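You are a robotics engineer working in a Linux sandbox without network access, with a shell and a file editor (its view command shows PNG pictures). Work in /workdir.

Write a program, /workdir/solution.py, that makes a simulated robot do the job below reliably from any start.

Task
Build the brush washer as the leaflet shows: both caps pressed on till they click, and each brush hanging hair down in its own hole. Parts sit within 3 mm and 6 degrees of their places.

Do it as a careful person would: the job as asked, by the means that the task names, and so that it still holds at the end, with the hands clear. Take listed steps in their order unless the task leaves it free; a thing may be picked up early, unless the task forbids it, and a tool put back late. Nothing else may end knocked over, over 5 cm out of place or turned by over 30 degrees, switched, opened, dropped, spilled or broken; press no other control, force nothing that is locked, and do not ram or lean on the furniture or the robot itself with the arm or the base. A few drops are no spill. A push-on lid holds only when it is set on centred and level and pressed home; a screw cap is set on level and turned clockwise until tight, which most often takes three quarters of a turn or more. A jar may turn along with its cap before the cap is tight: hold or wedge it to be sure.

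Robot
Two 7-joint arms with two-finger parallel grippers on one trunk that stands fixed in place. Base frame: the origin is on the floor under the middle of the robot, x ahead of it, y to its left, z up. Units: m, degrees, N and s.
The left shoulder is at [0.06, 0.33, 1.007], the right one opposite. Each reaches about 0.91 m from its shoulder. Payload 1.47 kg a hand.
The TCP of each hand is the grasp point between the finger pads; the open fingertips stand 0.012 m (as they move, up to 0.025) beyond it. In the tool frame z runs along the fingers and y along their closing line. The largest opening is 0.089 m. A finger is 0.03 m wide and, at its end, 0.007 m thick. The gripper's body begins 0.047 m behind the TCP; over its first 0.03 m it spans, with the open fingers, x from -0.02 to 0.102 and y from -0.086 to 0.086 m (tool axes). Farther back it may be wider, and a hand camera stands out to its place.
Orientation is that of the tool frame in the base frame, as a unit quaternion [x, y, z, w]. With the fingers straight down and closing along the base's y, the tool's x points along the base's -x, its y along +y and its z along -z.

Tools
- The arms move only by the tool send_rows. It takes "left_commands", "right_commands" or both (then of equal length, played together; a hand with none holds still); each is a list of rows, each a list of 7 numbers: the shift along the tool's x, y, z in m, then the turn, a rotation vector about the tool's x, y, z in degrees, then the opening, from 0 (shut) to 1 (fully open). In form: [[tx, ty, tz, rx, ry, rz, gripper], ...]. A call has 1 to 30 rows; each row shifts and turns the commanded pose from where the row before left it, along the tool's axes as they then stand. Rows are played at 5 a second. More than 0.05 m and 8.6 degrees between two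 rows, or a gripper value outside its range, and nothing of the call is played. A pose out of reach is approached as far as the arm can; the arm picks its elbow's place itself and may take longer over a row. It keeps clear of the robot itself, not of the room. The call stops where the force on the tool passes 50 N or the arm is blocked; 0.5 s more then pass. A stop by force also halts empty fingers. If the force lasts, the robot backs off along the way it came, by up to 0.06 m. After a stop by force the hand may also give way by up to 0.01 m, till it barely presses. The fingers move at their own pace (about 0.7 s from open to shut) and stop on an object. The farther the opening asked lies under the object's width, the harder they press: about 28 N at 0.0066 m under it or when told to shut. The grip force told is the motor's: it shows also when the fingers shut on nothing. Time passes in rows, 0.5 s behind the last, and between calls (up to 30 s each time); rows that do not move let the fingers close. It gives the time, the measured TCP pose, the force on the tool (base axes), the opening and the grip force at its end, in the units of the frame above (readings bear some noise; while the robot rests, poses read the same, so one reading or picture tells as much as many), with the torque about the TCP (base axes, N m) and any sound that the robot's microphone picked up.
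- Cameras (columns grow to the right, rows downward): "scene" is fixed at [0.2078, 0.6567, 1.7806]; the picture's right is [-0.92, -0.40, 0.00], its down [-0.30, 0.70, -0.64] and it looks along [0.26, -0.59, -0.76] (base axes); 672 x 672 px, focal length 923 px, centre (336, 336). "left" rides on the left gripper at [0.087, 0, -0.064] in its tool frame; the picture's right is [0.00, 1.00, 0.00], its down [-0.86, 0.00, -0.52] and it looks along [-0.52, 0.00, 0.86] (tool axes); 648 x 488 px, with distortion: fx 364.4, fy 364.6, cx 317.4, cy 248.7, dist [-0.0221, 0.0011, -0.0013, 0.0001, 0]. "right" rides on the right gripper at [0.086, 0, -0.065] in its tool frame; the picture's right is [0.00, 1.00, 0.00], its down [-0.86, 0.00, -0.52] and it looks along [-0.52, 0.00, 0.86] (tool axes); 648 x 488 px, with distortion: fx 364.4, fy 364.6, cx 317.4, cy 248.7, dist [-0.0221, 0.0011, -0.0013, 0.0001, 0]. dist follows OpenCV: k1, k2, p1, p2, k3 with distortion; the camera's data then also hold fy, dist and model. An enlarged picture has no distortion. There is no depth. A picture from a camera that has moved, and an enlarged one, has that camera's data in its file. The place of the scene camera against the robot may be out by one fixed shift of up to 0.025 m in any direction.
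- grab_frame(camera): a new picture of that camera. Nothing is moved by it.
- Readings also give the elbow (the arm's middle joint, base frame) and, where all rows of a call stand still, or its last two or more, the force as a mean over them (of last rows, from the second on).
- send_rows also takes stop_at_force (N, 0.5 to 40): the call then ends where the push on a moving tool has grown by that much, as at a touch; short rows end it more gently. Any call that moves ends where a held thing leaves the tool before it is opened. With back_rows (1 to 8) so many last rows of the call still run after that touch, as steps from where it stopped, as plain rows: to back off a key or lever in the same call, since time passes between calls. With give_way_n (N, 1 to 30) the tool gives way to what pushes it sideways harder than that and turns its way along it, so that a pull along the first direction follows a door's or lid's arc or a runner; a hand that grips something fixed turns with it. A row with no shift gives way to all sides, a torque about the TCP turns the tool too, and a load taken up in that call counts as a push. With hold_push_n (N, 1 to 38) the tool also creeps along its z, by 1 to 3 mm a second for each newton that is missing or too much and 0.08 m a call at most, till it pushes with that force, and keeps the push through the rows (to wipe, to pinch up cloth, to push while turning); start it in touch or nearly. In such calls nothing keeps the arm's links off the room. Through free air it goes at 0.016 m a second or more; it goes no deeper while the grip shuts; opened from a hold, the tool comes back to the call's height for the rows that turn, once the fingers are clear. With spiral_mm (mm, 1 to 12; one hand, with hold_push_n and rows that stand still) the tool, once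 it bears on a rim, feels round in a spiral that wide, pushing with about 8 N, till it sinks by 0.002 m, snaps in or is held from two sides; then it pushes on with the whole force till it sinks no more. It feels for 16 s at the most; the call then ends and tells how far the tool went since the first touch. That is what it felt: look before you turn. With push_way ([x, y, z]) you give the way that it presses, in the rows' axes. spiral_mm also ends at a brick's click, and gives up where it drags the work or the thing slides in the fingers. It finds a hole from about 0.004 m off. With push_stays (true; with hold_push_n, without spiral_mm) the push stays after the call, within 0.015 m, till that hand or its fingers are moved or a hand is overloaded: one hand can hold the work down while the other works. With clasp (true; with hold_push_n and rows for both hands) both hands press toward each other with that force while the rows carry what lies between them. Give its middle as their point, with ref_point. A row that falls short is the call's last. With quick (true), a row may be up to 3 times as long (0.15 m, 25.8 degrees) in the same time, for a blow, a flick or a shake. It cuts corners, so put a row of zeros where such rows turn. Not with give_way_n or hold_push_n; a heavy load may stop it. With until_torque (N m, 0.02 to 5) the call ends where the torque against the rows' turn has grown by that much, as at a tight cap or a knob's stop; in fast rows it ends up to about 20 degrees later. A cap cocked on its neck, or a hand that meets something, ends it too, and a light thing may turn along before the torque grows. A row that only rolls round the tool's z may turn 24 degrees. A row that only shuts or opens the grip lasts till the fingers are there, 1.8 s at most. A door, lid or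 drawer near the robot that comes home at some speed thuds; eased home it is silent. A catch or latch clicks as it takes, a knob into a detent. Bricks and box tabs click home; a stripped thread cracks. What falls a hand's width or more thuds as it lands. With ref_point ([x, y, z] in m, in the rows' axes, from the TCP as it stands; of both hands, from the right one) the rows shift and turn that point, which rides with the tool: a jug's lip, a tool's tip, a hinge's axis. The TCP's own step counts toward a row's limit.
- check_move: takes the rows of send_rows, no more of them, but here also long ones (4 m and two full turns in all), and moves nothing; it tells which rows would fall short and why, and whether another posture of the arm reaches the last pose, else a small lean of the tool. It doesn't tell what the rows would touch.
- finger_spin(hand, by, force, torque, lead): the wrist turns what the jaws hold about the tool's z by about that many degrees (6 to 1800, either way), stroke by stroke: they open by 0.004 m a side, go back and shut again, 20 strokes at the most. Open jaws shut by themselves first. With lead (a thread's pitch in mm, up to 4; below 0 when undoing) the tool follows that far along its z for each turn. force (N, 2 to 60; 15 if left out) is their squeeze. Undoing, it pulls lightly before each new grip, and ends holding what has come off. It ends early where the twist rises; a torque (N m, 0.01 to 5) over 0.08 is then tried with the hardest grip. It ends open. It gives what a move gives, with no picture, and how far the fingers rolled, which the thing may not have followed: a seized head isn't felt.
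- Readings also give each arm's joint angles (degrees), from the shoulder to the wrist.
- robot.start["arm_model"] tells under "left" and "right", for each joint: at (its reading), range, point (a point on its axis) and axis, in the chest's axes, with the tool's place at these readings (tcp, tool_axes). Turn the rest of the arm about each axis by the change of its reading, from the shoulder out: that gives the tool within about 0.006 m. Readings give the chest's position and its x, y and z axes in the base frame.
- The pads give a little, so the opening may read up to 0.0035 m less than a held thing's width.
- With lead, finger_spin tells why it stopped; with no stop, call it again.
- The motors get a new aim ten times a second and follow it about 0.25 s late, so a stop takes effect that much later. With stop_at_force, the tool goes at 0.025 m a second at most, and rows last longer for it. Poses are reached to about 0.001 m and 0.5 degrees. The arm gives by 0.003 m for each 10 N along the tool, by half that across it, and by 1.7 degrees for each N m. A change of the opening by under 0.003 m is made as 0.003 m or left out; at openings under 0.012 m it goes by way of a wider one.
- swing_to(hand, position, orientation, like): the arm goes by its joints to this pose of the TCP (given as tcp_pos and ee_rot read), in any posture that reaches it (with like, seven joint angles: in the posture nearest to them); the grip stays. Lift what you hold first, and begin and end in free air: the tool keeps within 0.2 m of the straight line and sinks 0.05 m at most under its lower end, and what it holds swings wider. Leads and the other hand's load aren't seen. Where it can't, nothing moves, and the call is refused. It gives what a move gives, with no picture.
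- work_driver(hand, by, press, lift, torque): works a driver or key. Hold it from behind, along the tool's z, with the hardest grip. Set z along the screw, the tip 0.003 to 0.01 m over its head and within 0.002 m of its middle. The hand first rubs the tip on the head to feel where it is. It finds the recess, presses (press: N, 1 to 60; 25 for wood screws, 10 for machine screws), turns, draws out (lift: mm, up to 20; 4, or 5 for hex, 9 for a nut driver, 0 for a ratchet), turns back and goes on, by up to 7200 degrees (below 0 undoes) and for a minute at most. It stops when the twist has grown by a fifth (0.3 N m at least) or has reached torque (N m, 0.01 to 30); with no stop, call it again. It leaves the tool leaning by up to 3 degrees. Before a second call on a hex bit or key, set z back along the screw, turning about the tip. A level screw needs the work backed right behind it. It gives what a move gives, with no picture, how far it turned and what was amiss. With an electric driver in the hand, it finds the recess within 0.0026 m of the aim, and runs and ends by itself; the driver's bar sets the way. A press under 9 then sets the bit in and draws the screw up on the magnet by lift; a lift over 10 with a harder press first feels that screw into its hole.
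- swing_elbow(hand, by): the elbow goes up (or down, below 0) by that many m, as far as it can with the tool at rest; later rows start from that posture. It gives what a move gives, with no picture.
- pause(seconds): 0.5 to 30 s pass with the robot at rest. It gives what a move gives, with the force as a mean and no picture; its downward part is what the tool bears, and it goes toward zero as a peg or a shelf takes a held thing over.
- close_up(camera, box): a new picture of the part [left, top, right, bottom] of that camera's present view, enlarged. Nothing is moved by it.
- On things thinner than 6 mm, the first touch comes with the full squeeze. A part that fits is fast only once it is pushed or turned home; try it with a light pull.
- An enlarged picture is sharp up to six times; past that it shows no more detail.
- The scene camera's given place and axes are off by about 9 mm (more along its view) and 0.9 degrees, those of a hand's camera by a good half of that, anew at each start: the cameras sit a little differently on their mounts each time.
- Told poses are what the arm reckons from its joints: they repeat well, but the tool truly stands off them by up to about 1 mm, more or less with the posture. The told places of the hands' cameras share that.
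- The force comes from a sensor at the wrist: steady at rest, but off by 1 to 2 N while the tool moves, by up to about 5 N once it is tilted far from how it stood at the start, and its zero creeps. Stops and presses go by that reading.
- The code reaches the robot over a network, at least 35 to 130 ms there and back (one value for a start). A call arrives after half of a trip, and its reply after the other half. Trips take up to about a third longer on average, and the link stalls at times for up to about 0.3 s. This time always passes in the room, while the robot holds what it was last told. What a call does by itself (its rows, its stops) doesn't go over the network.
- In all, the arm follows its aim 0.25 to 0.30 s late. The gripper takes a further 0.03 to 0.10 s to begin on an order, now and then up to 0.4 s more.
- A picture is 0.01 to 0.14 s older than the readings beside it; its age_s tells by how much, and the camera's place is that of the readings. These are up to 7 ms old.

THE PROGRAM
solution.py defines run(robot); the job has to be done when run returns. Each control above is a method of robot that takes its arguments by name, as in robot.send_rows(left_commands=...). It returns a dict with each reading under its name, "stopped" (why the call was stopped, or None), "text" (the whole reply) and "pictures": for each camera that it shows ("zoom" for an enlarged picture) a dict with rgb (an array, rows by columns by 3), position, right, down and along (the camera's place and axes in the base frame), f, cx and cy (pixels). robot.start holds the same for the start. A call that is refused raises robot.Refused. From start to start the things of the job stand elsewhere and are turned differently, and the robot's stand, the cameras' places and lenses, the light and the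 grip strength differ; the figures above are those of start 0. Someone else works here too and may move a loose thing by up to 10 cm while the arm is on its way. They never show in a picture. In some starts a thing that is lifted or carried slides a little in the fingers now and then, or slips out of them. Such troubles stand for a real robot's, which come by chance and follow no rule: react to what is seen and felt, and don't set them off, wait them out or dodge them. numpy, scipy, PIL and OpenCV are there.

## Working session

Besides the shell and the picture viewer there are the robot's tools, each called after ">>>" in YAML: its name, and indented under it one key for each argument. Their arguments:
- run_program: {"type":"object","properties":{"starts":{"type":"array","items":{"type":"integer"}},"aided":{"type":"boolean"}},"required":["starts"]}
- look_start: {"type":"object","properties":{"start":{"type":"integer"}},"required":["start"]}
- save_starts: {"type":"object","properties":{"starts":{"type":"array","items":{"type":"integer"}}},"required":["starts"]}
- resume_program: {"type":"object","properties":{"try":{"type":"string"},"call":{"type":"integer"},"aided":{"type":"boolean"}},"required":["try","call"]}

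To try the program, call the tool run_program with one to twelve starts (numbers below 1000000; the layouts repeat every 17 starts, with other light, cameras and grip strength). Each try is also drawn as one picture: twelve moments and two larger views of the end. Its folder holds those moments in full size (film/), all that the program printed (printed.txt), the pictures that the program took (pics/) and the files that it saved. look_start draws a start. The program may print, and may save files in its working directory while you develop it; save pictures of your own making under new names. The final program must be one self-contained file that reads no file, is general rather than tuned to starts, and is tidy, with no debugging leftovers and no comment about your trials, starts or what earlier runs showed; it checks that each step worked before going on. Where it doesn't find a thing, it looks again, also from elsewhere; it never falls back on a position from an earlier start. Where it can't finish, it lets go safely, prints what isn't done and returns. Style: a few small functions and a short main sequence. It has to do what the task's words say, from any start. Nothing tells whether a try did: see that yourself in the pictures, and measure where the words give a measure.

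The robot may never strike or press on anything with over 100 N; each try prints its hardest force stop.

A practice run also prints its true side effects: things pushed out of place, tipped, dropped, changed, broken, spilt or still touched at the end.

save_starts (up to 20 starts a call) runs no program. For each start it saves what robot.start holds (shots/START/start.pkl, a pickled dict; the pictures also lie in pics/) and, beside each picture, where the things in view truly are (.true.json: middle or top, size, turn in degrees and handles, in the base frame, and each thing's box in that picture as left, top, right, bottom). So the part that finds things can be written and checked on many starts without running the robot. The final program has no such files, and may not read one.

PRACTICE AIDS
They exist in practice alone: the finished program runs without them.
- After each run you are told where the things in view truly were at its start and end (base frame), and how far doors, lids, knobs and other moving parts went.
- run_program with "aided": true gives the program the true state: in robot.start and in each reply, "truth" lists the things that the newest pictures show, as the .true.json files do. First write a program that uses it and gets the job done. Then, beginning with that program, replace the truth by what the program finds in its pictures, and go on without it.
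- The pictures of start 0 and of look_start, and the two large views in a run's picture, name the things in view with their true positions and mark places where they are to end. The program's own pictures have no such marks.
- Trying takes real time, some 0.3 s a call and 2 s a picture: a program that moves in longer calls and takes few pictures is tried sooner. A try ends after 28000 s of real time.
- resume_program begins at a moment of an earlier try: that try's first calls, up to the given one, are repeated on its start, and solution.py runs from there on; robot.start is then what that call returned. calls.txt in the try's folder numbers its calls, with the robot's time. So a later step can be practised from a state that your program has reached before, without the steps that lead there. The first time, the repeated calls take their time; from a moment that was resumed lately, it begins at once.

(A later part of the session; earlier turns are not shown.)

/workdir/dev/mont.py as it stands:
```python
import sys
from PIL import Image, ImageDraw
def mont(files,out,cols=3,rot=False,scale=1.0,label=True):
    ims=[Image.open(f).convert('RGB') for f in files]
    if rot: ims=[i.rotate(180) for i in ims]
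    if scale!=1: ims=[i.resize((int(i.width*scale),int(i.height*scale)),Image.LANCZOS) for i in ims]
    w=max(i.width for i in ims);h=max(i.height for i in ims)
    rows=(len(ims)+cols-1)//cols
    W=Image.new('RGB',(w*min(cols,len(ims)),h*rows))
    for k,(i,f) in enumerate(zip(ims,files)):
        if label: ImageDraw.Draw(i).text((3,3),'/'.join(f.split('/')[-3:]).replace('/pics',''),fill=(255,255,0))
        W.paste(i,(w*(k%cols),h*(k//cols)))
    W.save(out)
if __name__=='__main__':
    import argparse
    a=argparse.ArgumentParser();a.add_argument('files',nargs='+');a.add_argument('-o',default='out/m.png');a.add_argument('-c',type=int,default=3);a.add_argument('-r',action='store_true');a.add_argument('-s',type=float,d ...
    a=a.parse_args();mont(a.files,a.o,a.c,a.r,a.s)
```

View /workdir/out/a.png

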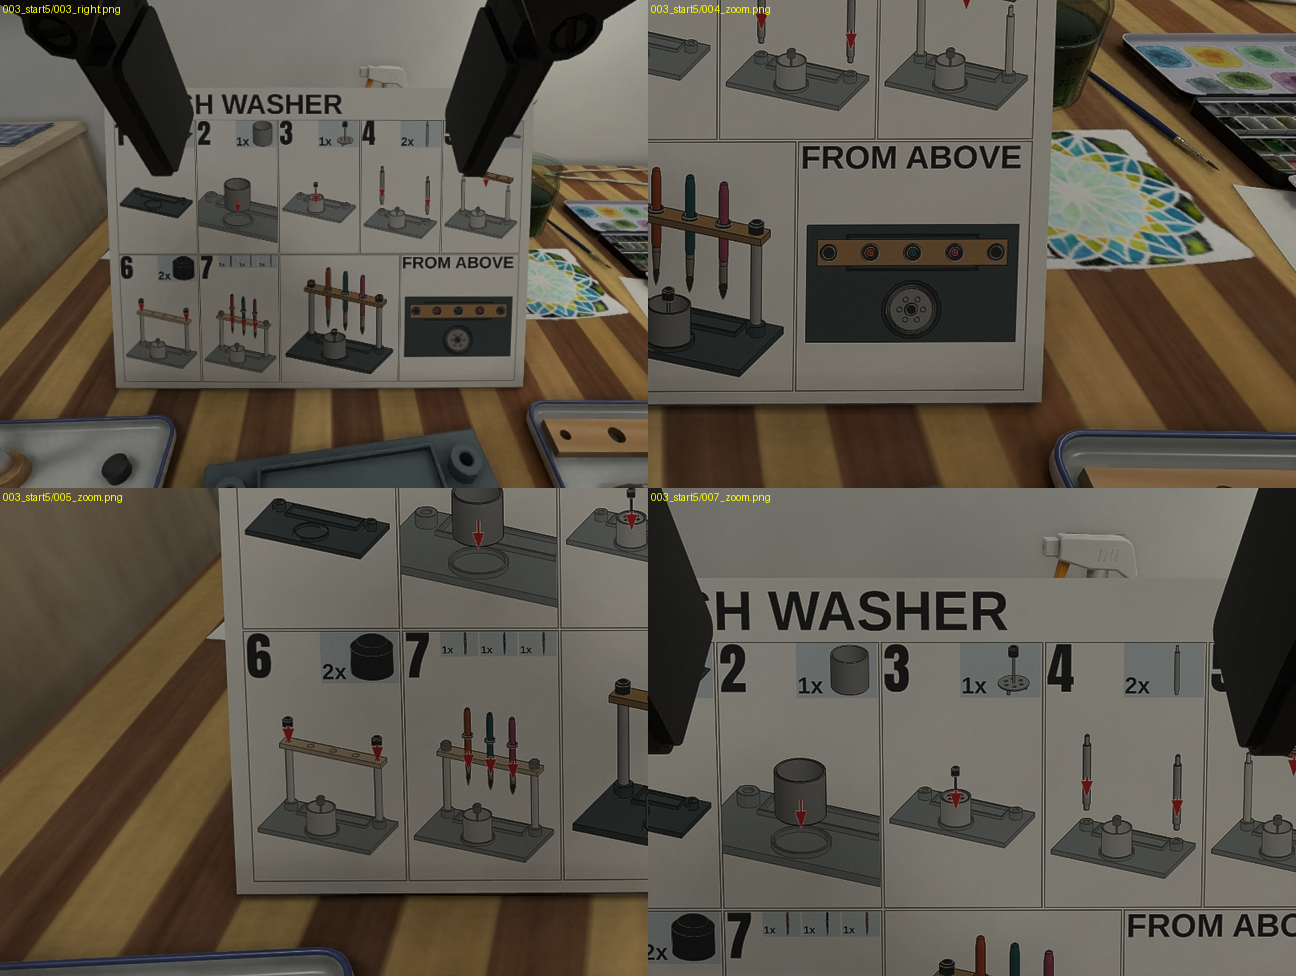

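View /workdir/out/b.png

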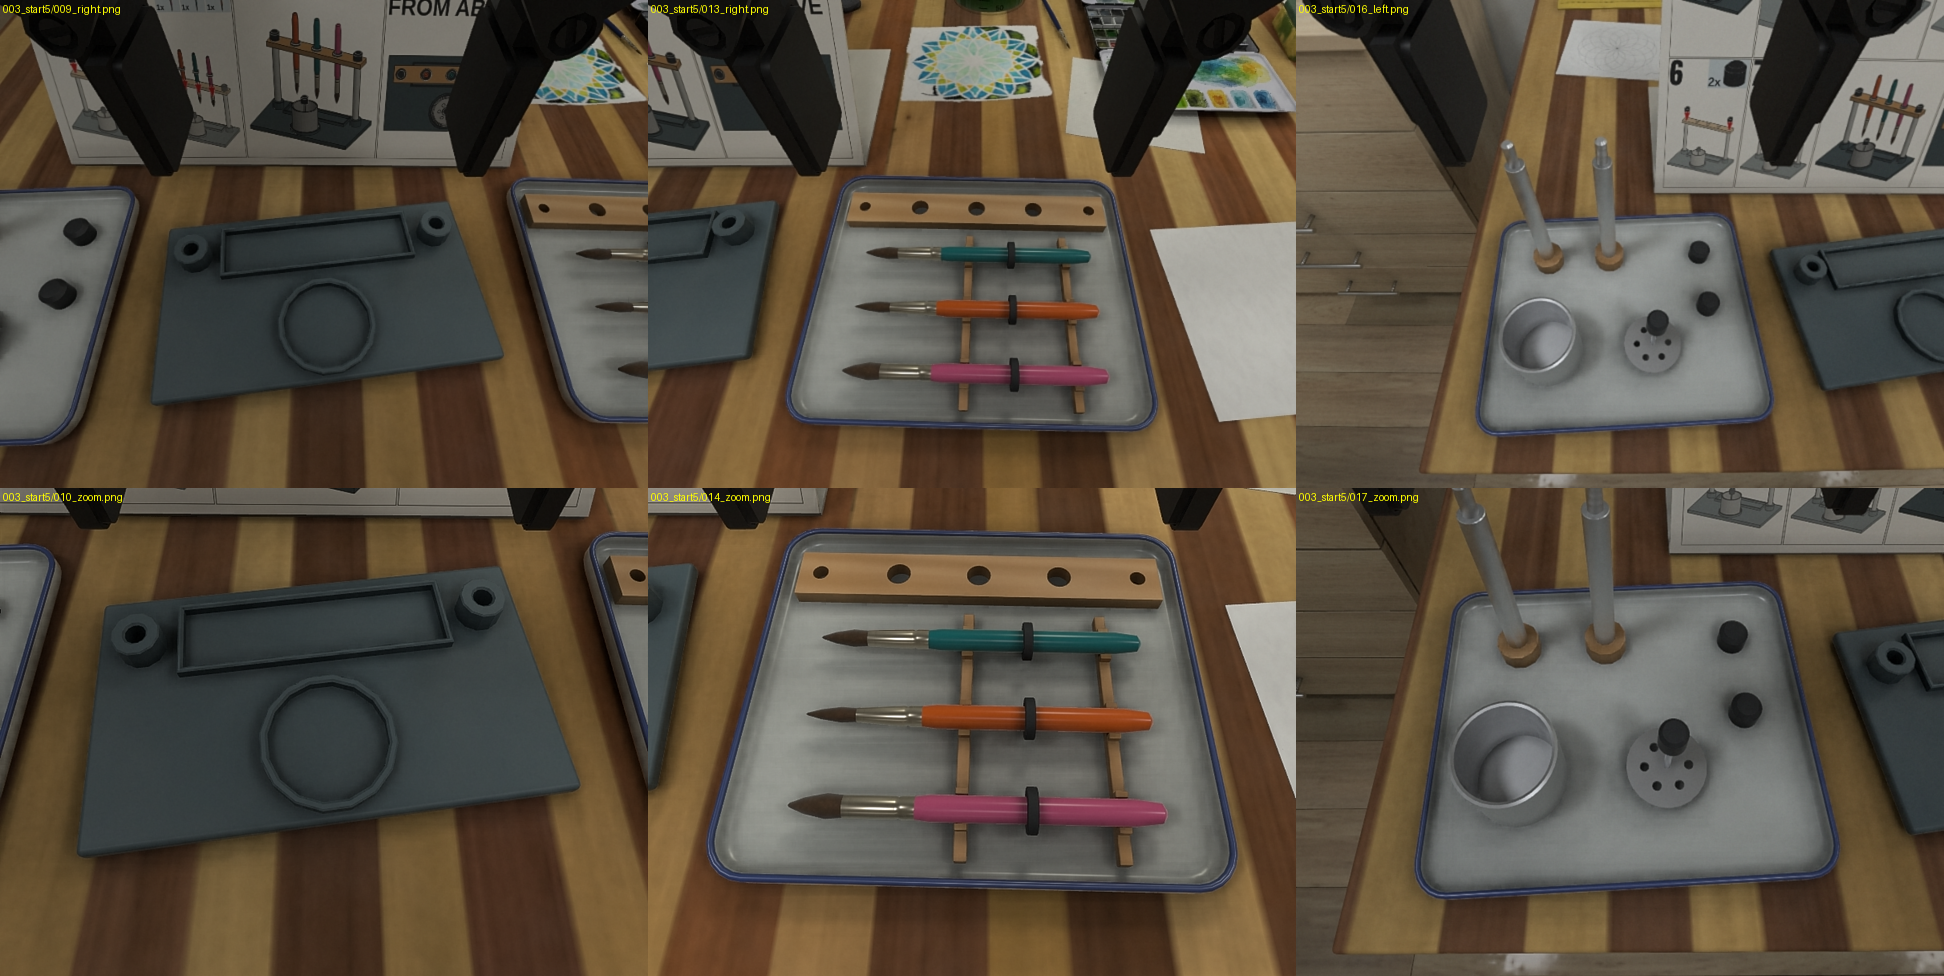

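```bash
cd /workdir; cat > dev/truth.py <<'EOF'
import json,pickle,numpy as np
def truth(i):
    th={}
    for c in ['scene','left','right']:
        for t in json.load(open(f'/workdir/shots/{i%17}/pics/000_{c}.true.json'))['things']:
            th[(t['name'],tuple(t['centre']))]=t
    out={}
    for (n,c),t in sorted(th.items()): out.setdefault(n,[]).append(t)
    return out
EOF
cat > dev/t1.py <<'EOF'
import sys; sys.path.insert(0,'dev')
from truth import *
from scipy.spatial.transform import Rotation as Rot
np.set_printoptions(precision=4,suppress=True,linewidth=200)
for i in range(17):
    d=pickle.load(open(f'shots/{i}/start.pkl','rb'))
    s=''
    for h in ('left','right'):
        R=np.array(d['arm_model'][h]['tool_axes']).T
        p=d['pictures'][h]
        C=np.array([p['right'],p['down'],p['along']]).T
        s+=f"{R.T@(p['position']-d[h+'_tcp_pos'])} {Rot.from_matrix(R.T@C).as_euler('xyz',degrees=True).round(2)} "
    T=truth(i)
    print(i,s,p['f'],p['cx'],p['dist'][0],[ (k,T[k][0]['centre'][:2]) for k in T if k in('blank sheet',)])
print(set(k for i in range(17) for k in truth(i)))
print([truth(1)[k] for k in truth(1) if 'leaf' in k])
S={'l':np.array([.06,.33,1.007]),'r':np.array([.06,-.33,1.007])}
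def ext(h,p,z):
    v=p-0.247*z-S[h]; a=v@z; return np.hypot(a,np.linalg.norm(v-a*z)-.076)
for i in range(17):
    T=truth(i); r=T['brush rail'][0]; b=T['washer base'][0]
    ur=-np.array([np.cos(np.radians(r['yaw'])),np.sin(np.radians(r['yaw'])),0]); ub=-np.array([np.cos(np.radians(b['yaw'])),np.sin(np.radians(b['yaw'])),0])
    pb=np.array([*b['centre'][:2],0.935])+0.04*np.array([ub[1],-ub[0],0])
    res=[]
    for s in (0,-.02,-.04,.02):
      best=(9,)
      for f in range(0,61,5):
        a=np.radians(f); e=[]
        for p,u in ((np.array(r['centre'])+[0,0,.01],ur),(pb,ub)):
            e.append(ext('r',p+s*u,u*np.sin(a)+np.array([0,0,-np.cos(a)])))
        best=min(best,(round(max(e),3),f))
      res.append(best)
    print(i,[(float(a),b) for a,b in res])
EOF
python3 dev/t1.py
```

```text
0 [ 0.087   0.0003 -0.0649] [-31.14   0.03  90.05] [ 0.0861  0.0004 -0.064 ] [-31.15   0.03  90.05]  364.4 317.4 -0.0221 [('blank sheet', [0.58, -0.56])]
1 [ 0.0861 -0.0002 -0.0654] [-31.16   0.02  90.09] [ 0.0863  0.0001 -0.0642] [-31.15   0.03  90.09]  364.4 317.4 -0.0221 []
2 [ 0.0867 -0.0003 -0.0654] [-31.15  -0.02  90.04] [ 0.0866 -0.     -0.064 ] [-31.13  -0.01  90.03]  364.4 317.4 -0.0221 []
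3 [ 0.0864  0.0002 -0.0652] [-31.17  -0.07  90.  ] [ 0.0865  0.0004 -0.0642] [-31.16  -0.05  90.01]  364.4 317.4 -0.0221 []
4 [ 0.0863  0.0004 -0.0655] [-31.15  -0.03  90.06] [ 0.086   0.0002 -0.0639] [-31.17  -0.02  90.05]  364.4 317.4 -0.0221 []
5 [ 0.0865  0.0002 -0.0653] [-31.18  -0.09  89.93] [ 0.0853  0.0003 -0.0616] [-31.18  -0.09  89.94]  364.4 317.4 -0.0221 []
6 [ 0.0864 -0.     -0.0652] [-31.15  -0.02  90.03] [ 0.0866 -0.0002 -0.064 ] [-31.15  -0.04  90.02]  364.4 317.4 -0.0221 []
7 [ 0.0863 -0.0002 -0.0656] [-31.13   0.05  90.07] [ 0.0861 -0.     -0.0638] [-31.13   0.05  90.05]  364.4 317.4 -0.0221 []
8 [ 0.0858 -0.     -0.0654] [-31.17  -0.04  89.95] [ 0.0858  0.0001 -0.0637] [-31.15  -0.01  89.97]  364.4 317.4 -0.0221 []
9 [ 0.0863 -0.0004 -0.0652] [-31.05  -0.03  90.08] [ 0.0862 -0.0002 -0.0642] [-31.07  -0.05  90.09]  364.4 317.4 -0.0221 [('blank sheet', [0.68, -0.51])]
10 [ 0.0848  0.0002 -0.0636] [-31.17  -0.01  90.04] [ 0.0861  0.0002 -0.064 ] [-31.18  -0.01  90.07]  364.4 317.4 -0.0221 []
11 [ 0.0863  0.0002 -0.0653] [-31.09   0.02  90.03] [ 0.0866  0.0005 -0.0638] [-31.13   0.01  90.04]  364.4 317.4 -0.0221 []
12 [ 0.0865 -0.0004 -0.0651] [-31.17  -0.06  89.99] [ 0.0862 -0.0004 -0.0636] [-31.16  -0.06  90.  ]  364.4 317.4 -0.0221 [('blank sheet', [0.63, -0.66])]
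13 [ 0.0862 -0.     -0.0652] [-31.12  -0.14  89.93] [ 0.0864 -0.0003 -0.0639] [-31.13  -0.15  89.94]  364.4 317.4 -0.0221 [('blank sheet', [0.53, -0.56])]
14 [ 0.0861 -0.0003 -0.065 ] [-31.05  -0.03  89.98] [ 0.086  -0.0005 -0.064 ] [-31.05  -0.03  89.99]  364.4 317.4 -0.0221 []
15 [ 0.086   0.0001 -0.0656] [-31.15   0.09  90.  ] [ 0.0857  0.0004 -0.0637] [-31.16   0.08  90.01]  364.4 317.4 -0.0221 []
16 [ 0.0863  0.0001 -0.0657] [-31.14   0.04  89.97] [ 0.0866 -0.0003 -0.0641] [-31.15   0.03  89.97]  364.4 317.4 -0.0221 []
{'pink brush', 'orange brush', 'washer leaflet', 'pot sieve', 'washer base', 'washer post', 'post cap', 'brush drawer', 'brush rail', 'rinsing pot', 'washer part tray', 'hanging part tray', 'teal brush', 'blank sheet'}
[[{'name': 'washer leaflet', 'centre': [0.765, -0.105, 0.893], 'size': [0.42, 0.193, 0.265], 'yaw': -90.0, 'tilt': 0, 'foot_top_z': [0.76, 1.025], 'box': [315, 319, 652, 502]}]]
0 [(0.547, 40), (0.547, 40), (0.547, 35), (0.545, 45)]
1 [(0.488, 5), (0.488, 0), (0.493, 0), (0.488, 10)]
2 [(0.613, 35), (0.614, 30), (0.617, 25), (0.613, 40)]
3 [(0.597, 30), (0.597, 25), (0.599, 20), (0.597, 35)]
4 [(0.646, 15), (0.645, 10), (0.645, 5), (0.646, 20)]
5 [(0.593, 10), (0.592, 10), (0.592, 5), (0.591, 15)]
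6 [(0.644, 25), (0.644, 20), (0.643, 15), (0.644, 30)]
7 [(0.534, 50), (0.535, 45), (0.534, 45), (0.535, 55)]
8 [(0.6, 15), (0.601, 15), (0.601, 10), (0.597, 20)]
9 [(0.643, 35), (0.644, 30), (0.645, 30), (0.641, 40)]
10 [(0.542, 15), (0.542, 10), (0.542, 5), (0.542, 20)]
11 [(0.445, 35), (0.445, 30), (0.445, 25), (0.445, 40)]
12 [(0.588, 0), (0.59, 0), (0.592, 0), (0.588, 5)]
13 [(0.486, 20), (0.486, 20), (0.486, 15), (0.483, 25)]
14 [(0.537, 30), (0.537, 25), (0.537, 20), (0.537, 35)]
15 [(0.598, 45), (0.598, 40), (0.6, 35), (0.598, 50)]
16 [(0.502, 35), (0.504, 30), (0.506, 30), (0.501, 40)]
```

```bash
cd /workdir; cat > dev/lib0.py <<'EOF'
import numpy as np, pickle, time
from scipy.spatial.transform import Rotation as Rot
np.set_printoptions(precision=4,suppress=True,linewidth=200)
UP=np.array([0,0,1.])
SH={'left':np.array([.06,.33,1.007]),'right':np.array([.06,-.33,1.007])}
def tool(az,tilt):
    a,t=np.radians(az),np.radians(tilt); h=np.array([np.cos(a),np.sin(a),0])
    z=h*np.sin(t)-UP*np.cos(t); x=h*np.cos(t)+UP*np.sin(t)
    return np.column_stack([x,np.cross(z,x),z])
def azim(h,p): return np.degrees(np.arctan2(p[1]-SH[h][1],p[0]-SH[h][0]))
LOG=[]
class Arm:
    def __init__(s,robot,h,st):
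        s.r=robot; s.h=h; s.st=st; s.g=min(1,st['last'][h+'_grip_width']/0.0888)
        if st['last'][h+'_finger_force']>5: s.g=0
    def get(s,k): return s.st['last'][s.h+'_'+k]
    @property
    def p(s): return np.array(s.get('tcp_pos'))
    @property
    def R(s): return Rot.from_quat(s.get('ee_rot')).as_matrix()
    def send(s,rows,tag='',**kw):
        rows=[[float(v) for v in r] for r in rows]
        for i in range(0,len(rows),30):
            r=s.st['last']=s.r.send_rows(**{s.h+'_commands':rows[i:i+30]},**kw)
            if r['stopped']: break
        extra=[l for l in r['text'].split('\n') if not l.startswith(('left_','right_','chest','clock','truth'))]
        print(f"{r['clock']:.1f}",tag,s.h,s.p,'F',s.get('force'),'T',s.get('wrist_torque'),'w',s.get('grip_width'),s.get('finger_force'),'q',np.round(s.get('joint angles')).astype(int).tolist(),extra)
        return r
    def rows(s,p,R=None,step=0.04,p0=None,R0=None):
        p0=s.p if p0 is None else p0; R0=s.R if R0 is None else R0
        R=R0 if R is None else R
        rv=Rot.from_matrix(R0.T@R).as_rotvec(degrees=True)
        n=int(max(1,np.ceil(np.linalg.norm(p-p0)/step),np.ceil(np.linalg.norm(rv)/8)))
        rows=[];Rc=R0
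        for i in range(n):
            rows.append([*(Rc.T@(p-p0)/n),*(rv/n),s.g]); Rc=Rc@Rot.from_rotvec(rv/n,degrees=True).as_matrix()
        return rows
    def go(s,p,R=None,step=0.04,**kw):
        p=np.array(p,float); R=s.R if R is None else R
        r=s.send(s.rows(p,R,step),'go',**kw)
        print('      err mm',((s.p-p)*1e3).round(1),'deg',Rot.from_matrix(s.R@R.T).as_rotvec(degrees=True).round(2))
        return r
    def by(s,d,**kw): return s.go(s.p+np.array(d),**kw)
    def grip(s,w):
        s.g=min(1,max(0,w/0.0888)); return s.send([[0]*6+[s.g]],'grip')
    def flip(s):
        m=s.r.start['arm_model'][s.h]
        sg=-np.sign(s.get('joint angles')[6])*np.sign(np.dot(m['axis'][6],m['tool_axes'][2]))
        s.send([[0,0,0,0,0,sg*22.5,s.g]]*8,'flip')
    def pic(s):
        r=s.r.grab_frame(camera=s.h); s.cam=r['pictures'][s.h]; s.st['truth']=r.get('truth'); return s.cam
    def zoom(s,P,k=6):
        c=s.cam; v=np.array(P)-c['position']; z=v@c['along']
        u,w=c['cx']+c['f']*(v@c['right'])/z,c['cy']+c['f']*(v@c['down'])/z
        a,b=324/k,244/k; u=np.clip(u,a,648-a); w=np.clip(w,b,488-b)
        return s.r.close_up(camera=s.h,box=[int(u-a),int(w-b),int(u-a)+int(2*a),int(w-b)+int(2*b)])['pictures']['zoom']
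def things(tr,name): return [t for t in tr if t['name']==name]
def show(tr,*names):
    for t in tr:
        if t['name'] in names: print('   TRUE',t['name'],t['centre'],t.get('yaw'),t.get('tilt'),t.get('foot_top_z'))
EOF
cat > dev/e1.py <<'EOF'
def run(robot):
    st={'last':robot.start}; L=Arm(robot,'left',st); R=Arm(robot,'right',st); tr=robot.start['truth']
    c=lambda n,i=0:np.array(things(tr,n)[i]['centre'])
    L.flip(); R.flip()
    base=c('washer base'); a=np.radians(things(tr,'washer base')[0]['yaw']); bx=np.array([np.cos(a),np.sin(a),0]); by=np.cross(UP,bx)
    T=tool(0,31)
    # top views
    def top(A,P,h,k,more=()):
        A.go(P+[-0.042,0,h-0.1],T); A.pic(); A.zoom(P,k)
        for Q,kk in more: A.zoom(Q,kk)
    top(R,c('brush rail'),0.2,1.5,[(c('brush rail')+[0,0.075,0],4)])
    top(R,c('orange brush'),0.2,1.8,[(c('orange brush')+[0,0.05,0],4),(c('orange brush')+[0,-0.05,0],4)])
    R.by([0,0,.08])
    top(R,base,0.22,1.4,[(base+by*.04+bx*.095,6),(base-by*.025,4)])
    R.go([0.55,-0.2,1.0],T); R.go([0.55,-0.15,0.9],tool(75,50))
    L.go([0.55,0.2,1.05],T)
    L.go(c('rinsing pot')+[-0.04,-0.04,0.19],T); L.pic(); L.zoom(c('rinsing pot'),4); L.zoom(c('pot sieve'),5); L.zoom(c('post cap',1),6); L.zoom(c('washer post',1)+[0,0,0.08],6)
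    R.pic(); R.zoom(c('pot sieve'),3.5); R.zoom(c('washer post',1)+[0,0,0.07],6); R.zoom(c('post cap',1),6)
    L.go([0.55,0.15,0.95],tool(0,35))
    R.go([0.55,-0.3,0.95],tool(80,70)); R.pic(); R.zoom(L.p+[-0.03,0,0.09],2)
    for i in range(3): R.go([0.55,-0.3,0.95],tool(80,70))
    for d in (0.0003,0.0003,0.0003,0.001): R.by([d,0,0])
    for i in range(2): R.send([[0]*6+[1]])
EOF
cat dev/lib0.py dev/e1.py > solution.py
```

```text
(no output)
```

>>> run_program:
  starts: [5]
  aided: true

```text
start 5: the program ran to its end; ended at 32 s after 43 calls; force stops 0; side effects: none; picture: runs/004_start5/film.png
truly, at the start (base frame, m): washer base middle [0.64, -0.137, 0.774], turned -83.0 degrees; rinsing pot middle [0.592, 0.205, 0.792], turned -87.0 degrees; pot sieve middle [0.596, 0.115, 0.801], turned -87.0 degrees; washer post middle [0.682, 0.214, 0.845], turned -87.0 degrees; washer post middle [0.685, 0.154, 0.845], turned -87.0 degrees; brush rail middle [0.711, -0.422, 0.769], turned -91.0 degrees; orange brush middle [0.621, -0.423, 0.778], turned -1.0 degrees; teal brush middle [0.665, -0.423, 0.778], turned -1.0 degrees; pink brush middle [0.577, -0.422, 0.778], turned -1.0 degrees; post cap middle [0.688, 0.064, 0.772], turned -87.0 degrees; post cap middle [0.634, 0.062, 0.772], turned -87.0 degrees
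truly, at the end (base frame, m): washer base middle [0.64, -0.137, 0.774], turned -83.0 degrees; rinsing pot middle [0.592, 0.205, 0.792], turned -87.0 degrees; pot sieve middle [0.596, 0.115, 0.801], turned -87.0 degrees; washer post middle [0.682, 0.214, 0.845], turned -87.0 degrees; washer post middle [0.685, 0.154, 0.845], turned -87.0 degrees; brush rail middle [0.711, -0.422, 0.769], turned -91.0 degrees; orange brush middle [0.621, -0.423, 0.778], turned -1.0 degrees; teal brush middle [0.665, -0.423, 0.778], turned -1.0 degrees; pink brush middle [0.577, -0.422, 0.778], turned -1.0 degrees; post cap middle [0.688, 0.064, 0.772], turned -87.0 degrees; post cap middle [0.634, 0.062, 0.772], turned -87.0 degrees; washer part tray middle [0.63, 0.142, 0.77], turned -87.0 degrees; hanging part tray middle [0.646, -0.421, 0.768], turned -91.0 degrees; washer leaflet middle [0.865, -0.105, 0.893], turned -90.0 degrees; brush drawer middle [0.696, -0.06, 0.648], slid to 0.0 (shut 0.0, open 0.3); blank sheet middle [0.63, -0.66, 0.76], its own corners [[0.549, -0.583, 0.761], [0.561, -0.748, 0.761], [0.71, -0.737, 0.761], [0.699, -0.573, 0.761]], 100% lying open
truly, parts that move: mixing flap turns from 0 (shut) to 180 (open) degrees: 180 at the start, 180 to 180 on the way, 180 at the end; brush drawer slides from 0 (shut) to 300 (open) mm: 0 at the start, 0 to 0 on the way, 0 at the end
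ow a turn about the tool's z of: [230.0, -200.0]"]
      err mm [ 0.2  1.  -0.9] deg [-0.11 -0.28 -0.03]
24.7 go right [ 0.5489 -0.2992  0.9497] F [-1.0, -0.8, 1.2] T [-0.14, 0.03, -0.07] w 0.0887 0.1 q [89, -61, -97, 123, 13, 50, -101] ["right joints allow a turn about the tool's z of: [300.0, -120.0]"]
      err mm [-1.1  0.8 -0.3] deg [-0.01 -0.04 -0.13]
25.8 go right [ 0.5506 -0.3006  0.9492] F [-1.1, -1.0, 1.2] T [-0.13, 0.01, -0.09] w 0.0887 0.1 q [90, -61, -98, 122, 13, 51, -101] ["right joints allow a turn about the tool's z of: [300.0, -120.0]"]
      err mm [ 0.6 -0.6 -0.8] deg [0.07 0.1  0.37]
26.6 go right [ 0.5507 -0.3002  0.9507] F [-0.6, -1.0, 1.0] T [-0.1, 0.05, -0.03] w 0.0887 0.1 q [89, -61, -97, 123, 13, 50, -101] ["right joints allow a turn about the tool's z of: [300.0, -120.0]"]
      err mm [ 0.7 -0.2  0.7] deg [ 0.    0.05 -0.26]
27.4 go right [ 0.5506 -0.2999  0.9507] F [-0.7, -1.2, 1.4] T [-0.14, 0.05, -0.03] w 0.0887 0.0 q [89, -61, -97, 123, 13, 50, -101] ["right joints allow a turn about the tool's z of: [300.0, -120.0]"]
      err mm [0.6 0.1 0.7] deg [ 0.01  0.09 -0.04]
28.3 go right [ 0.5506 -0.2999  0.9507] F [-0.8, -1.0, 1.2] T [-0.13, 0.04, -0.05] w 0.0887 0.1 q [89, -61, -97, 123, 13, 50, -101] ["right joints allow a turn about the tool's z of: [300.0, -120.0]"]
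      err mm [-0.3  0.   0. ] deg [0. 0. 0.]
29.1 go right [ 0.5506 -0.3     0.9507] F [-0.7, -1.1, 1.4] T [-0.15, 0.06, -0.02] w 0.0887 0.2 q [89, -61, -97, 123, 13, 50, -101] ["right joints allow a turn about the tool's z of: [300.0, -120.0]"]
      err mm [-0.3 -0.1  0. ] deg [0. 0. 0.]
29.9 go right [ 0.5506 -0.2999  0.9507] F [-0.9, -1.1, 1.6] T [-0.17, 0.05, -0.06] w 0.0887 0.0 q [89, -61, -97, 123, 13, 50, -101] ["right joints allow a turn about the tool's z of: [300.0, -120.0]"]
      err mm [-0.3  0.1  0. ] deg [0. 0. 0.]
30.8 go right [ 0.5515 -0.3003  0.9508] F [-0.9, -1.0, 1.3] T [-0.15, 0.03, -0.07] w 0.0887 0.0 q [89, -61, -98, 122, 13, 50, -101] ["right joints allow a turn about the tool's z of: [300.0, -120.0]"]
      err mm [-0.1 -0.4  0.1] deg [0. 0. 0.]
31.6  right [ 0.5515 -0.3003  0.9509] F [-0.7, -1.0, 1.3] T [-0.14, 0.04, -0.04] w 0.0887 0.1 q [89, -61, -97, 122, 13, 50, -101] ["right joints allow a turn about the tool's z of: [300.0, -120.0]"]
32.4  right [ 0.5515 -0.3003  0.9509] F [-0.8, -1.3, 1.5] T [-0.15, 0.05, -0.05] w 0.0887 0.0 q [89, -61, -97, 122, 13, 50, -101] ["right joints allow a turn about the tool's z of: [300.0, -120.0]"]
```

```bash
cd /workdir; cut -c1-170 runs/004_start5/printed.txt | head -32; P=runs/004_start5/pics; ls $P/*.png | xargs -n1 basename | tr '\n' ' '; python3 dev/mont.py $(ls $P/*zoom.png | head -9) -c 3 -o out/a.png;  python3 dev/mont.py $(ls $P/*zoom.png | tail -n +10) -c 3 -o out/b.png
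```

```text
2.2 flip left [0.3974 0.5455 1.1073] F [0.1, -0.4, 0.4] T [0.06, 0.01, 0.0] w 0.0887 0.1 q [-16, -15, -14, 109, -4, 86, -30] ["left joints allow a turn about the tool's z
4.5 flip right [ 0.3935 -0.2426  1.1039] F [0.0, -0.1, -0.3] T [0.02, 0.0, 0.0] w 0.0887 0.1 q [34, -26, -15, 119, -6, 87, 22] ["right joints allow a turn about the tool'
7.5 go right [ 0.6699 -0.4213  0.8699] F [0.1, -0.7, -0.8] T [0.05, -0.04, 0.06] w 0.0887 0.1 q [11, 22, -18, 118, 44, 13, -45] ["right joints allow a turn about the tool
      err mm [0.9 0.7 0.9] deg [ 0.13 -0.21  0.39]
9.0 go right [ 0.5798 -0.422   0.8782] F [0.0, -0.1, -0.8] T [-0.01, -0.08, 0.03] w 0.0887 0.0 q [12, 7, -19, 137, 43, 7, -47] ["right joints allow a turn about the tool'
      err mm [0.8 1.  0.2] deg [-0.11 -0.1  -0.03]
10.6 go right [ 0.5797 -0.4229  0.9581] F [0.0, -0.5, -0.4] T [0.0, -0.05, 0.05] w 0.0887 0.1 q [15, -5, -25, 136, 11, 18, -20] ["right joints allow a turn about the tool
      err mm [-0.1 -0.9 -0.1] deg [ 0.03  0.25 -0.11]
12.8 go right [ 0.5981 -0.1363  0.8939] F [0.0, 0.8, -0.5] T [-0.12, -0.05, -0.04] w 0.0887 0.1 q [33, 11, -13, 127, -32, 15, 50] ["right joints allow a turn about the to
      err mm [ 0.1  0.7 -0.1] deg [-0.08  0.15 -0.14]
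14.9 go right [ 0.5496 -0.2012  0.9993] F [0.6, -0.1, -0.5] T [-0.02, 0.03, 0.02] w 0.0887 0.1 q [30, -12, -13, 136, -24, 28, 34] ["right joints allow a turn about the to
      err mm [-0.4 -1.2 -0.7] deg [ 0.16 -0.32  0.28]
17.5 go right [ 0.5502 -0.1501  0.8997] F [-0.7, -0.6, 1.1] T [-0.07, -0.01, -0.04] w 0.0887 0.1 q [110, -42, -98, 134, 15, 21, -87] ["right joints allow a turn about the
      err mm [ 0.2 -0.1 -0.3] deg [-0.09 -0.03  0.1 ]
20.2 go left [0.5507 0.1997 1.0515] F [-0.1, -0.2, 0.5] T [0.04, 0.0, 0.02] w 0.0887 0.1 q [-5, -16, 21, 130, -5, 35, 20] ["left joints allow a turn about the tool's z of
      err mm [ 0.7 -0.3  1.5] deg [-0.14  0.15  0.08]
21.2 go left [0.5523 0.1645 0.9827] F [-0.6, -0.7, 0.3] T [0.08, -0.09, 0.03] w 0.0887 0.1 q [-8, -9, 28, 134, -15, 25, 33] ["left joints allow a turn about the tool's z 
      err mm [ 0.3 -0.5  0.7] deg [-0.11  0.04 -0.03]
23.3 go left [0.5502 0.151  0.9491] F [-0.2, -0.2, 0.8] T [0.03, 0.02, 0.03] w 0.0887 0.0 q [-13, -5, 33, 138, -34, 16, 52] ["left joints allow a turn about the tool's z 
      err mm [ 0.2  1.  -0.9] deg [-0.11 -0.28 -0.03]
24.7 go right [ 0.5489 -0.2992  0.9497] F [-1.0, -0.8, 1.2] T [-0.14, 0.03, -0.07] w 0.0887 0.1 q [89, -61, -97, 123, 13, 50, -101] ["right joints allow a turn about the 
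      err mm [-1.1  0.8 -0.3] deg [-0.01 -0.04 -0.13]
25.8 go right [ 0.5506 -0.3006  0.9492] F [-1.1, -1.0, 1.2] T [-0.13, 0.01, -0.09] w 0.0887 0.1 q [90, -61, -98, 122, 13, 51, -101] ["right joints allow a turn about the 
      err mm [ 0.6 -0.6 -0.8] deg [0.07 0.1  0.37]
26.6 go right [ 0.5507 -0.3002  0.9507] F [-0.6, -1.0, 1.0] T [-0.1, 0.05, -0.03] w 0.0887 0.1 q [89, -61, -97, 123, 13, 50, -101] ["right joints allow a turn about the t
      err mm [ 0.7 -0.2  0.7] deg [ 0.    0.05 -0.26]
27.4 go right [ 0.5506 -0.2999  0.9507] F [-0.7, -1.2, 1.4] T [-0.14, 0.05, -0.03] w 0.0887 0.0 q [89, -61, -97, 123, 13, 50, -101] ["right joints allow a turn about the 
      err mm [0.6 0.1 0.7] deg [ 0.01  0.09 -0.04]
28.3 go right [ 0.5506 -0.2999  0.9507] F [-0.8, -1.0, 1.2] T [-0.13, 0.04, -0.05] w 0.0887 0.1 q [89, -61, -97, 123, 13, 50, -101] ["right joints allow a turn about the 
      err mm [-0.3  0.   0. ] deg [0. 0. 0.]
29.1 go right [ 0.5506 -0.3     0.9507] F [-0.7, -1.1, 1.4] T [-0.15, 0.06, -0.02] w 0.0887 0.2 q [89, -61, -97, 123, 13, 50, -101] ["right joints allow a turn about the 
      err mm [-0.3 -0.1  0. ] deg [0. 0. 0.]
000_left.png 000_right.png 000_scene.png 005_right.png 006_zoom.png 007_zoom.png 009_right.png 010_zoom.png 011_zoom.png 012_zoom.png 016_right.png 017_zoom.png 018_zoom.png 019_zoom.png 025_left.png 026_zoom.png 027_zoom.png 028_zoom.png 029_zoom.png 030_right.png 031_zoom.png 032_zoom.png 033_zoom.png 036_right.png 037_zoom.png 
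```

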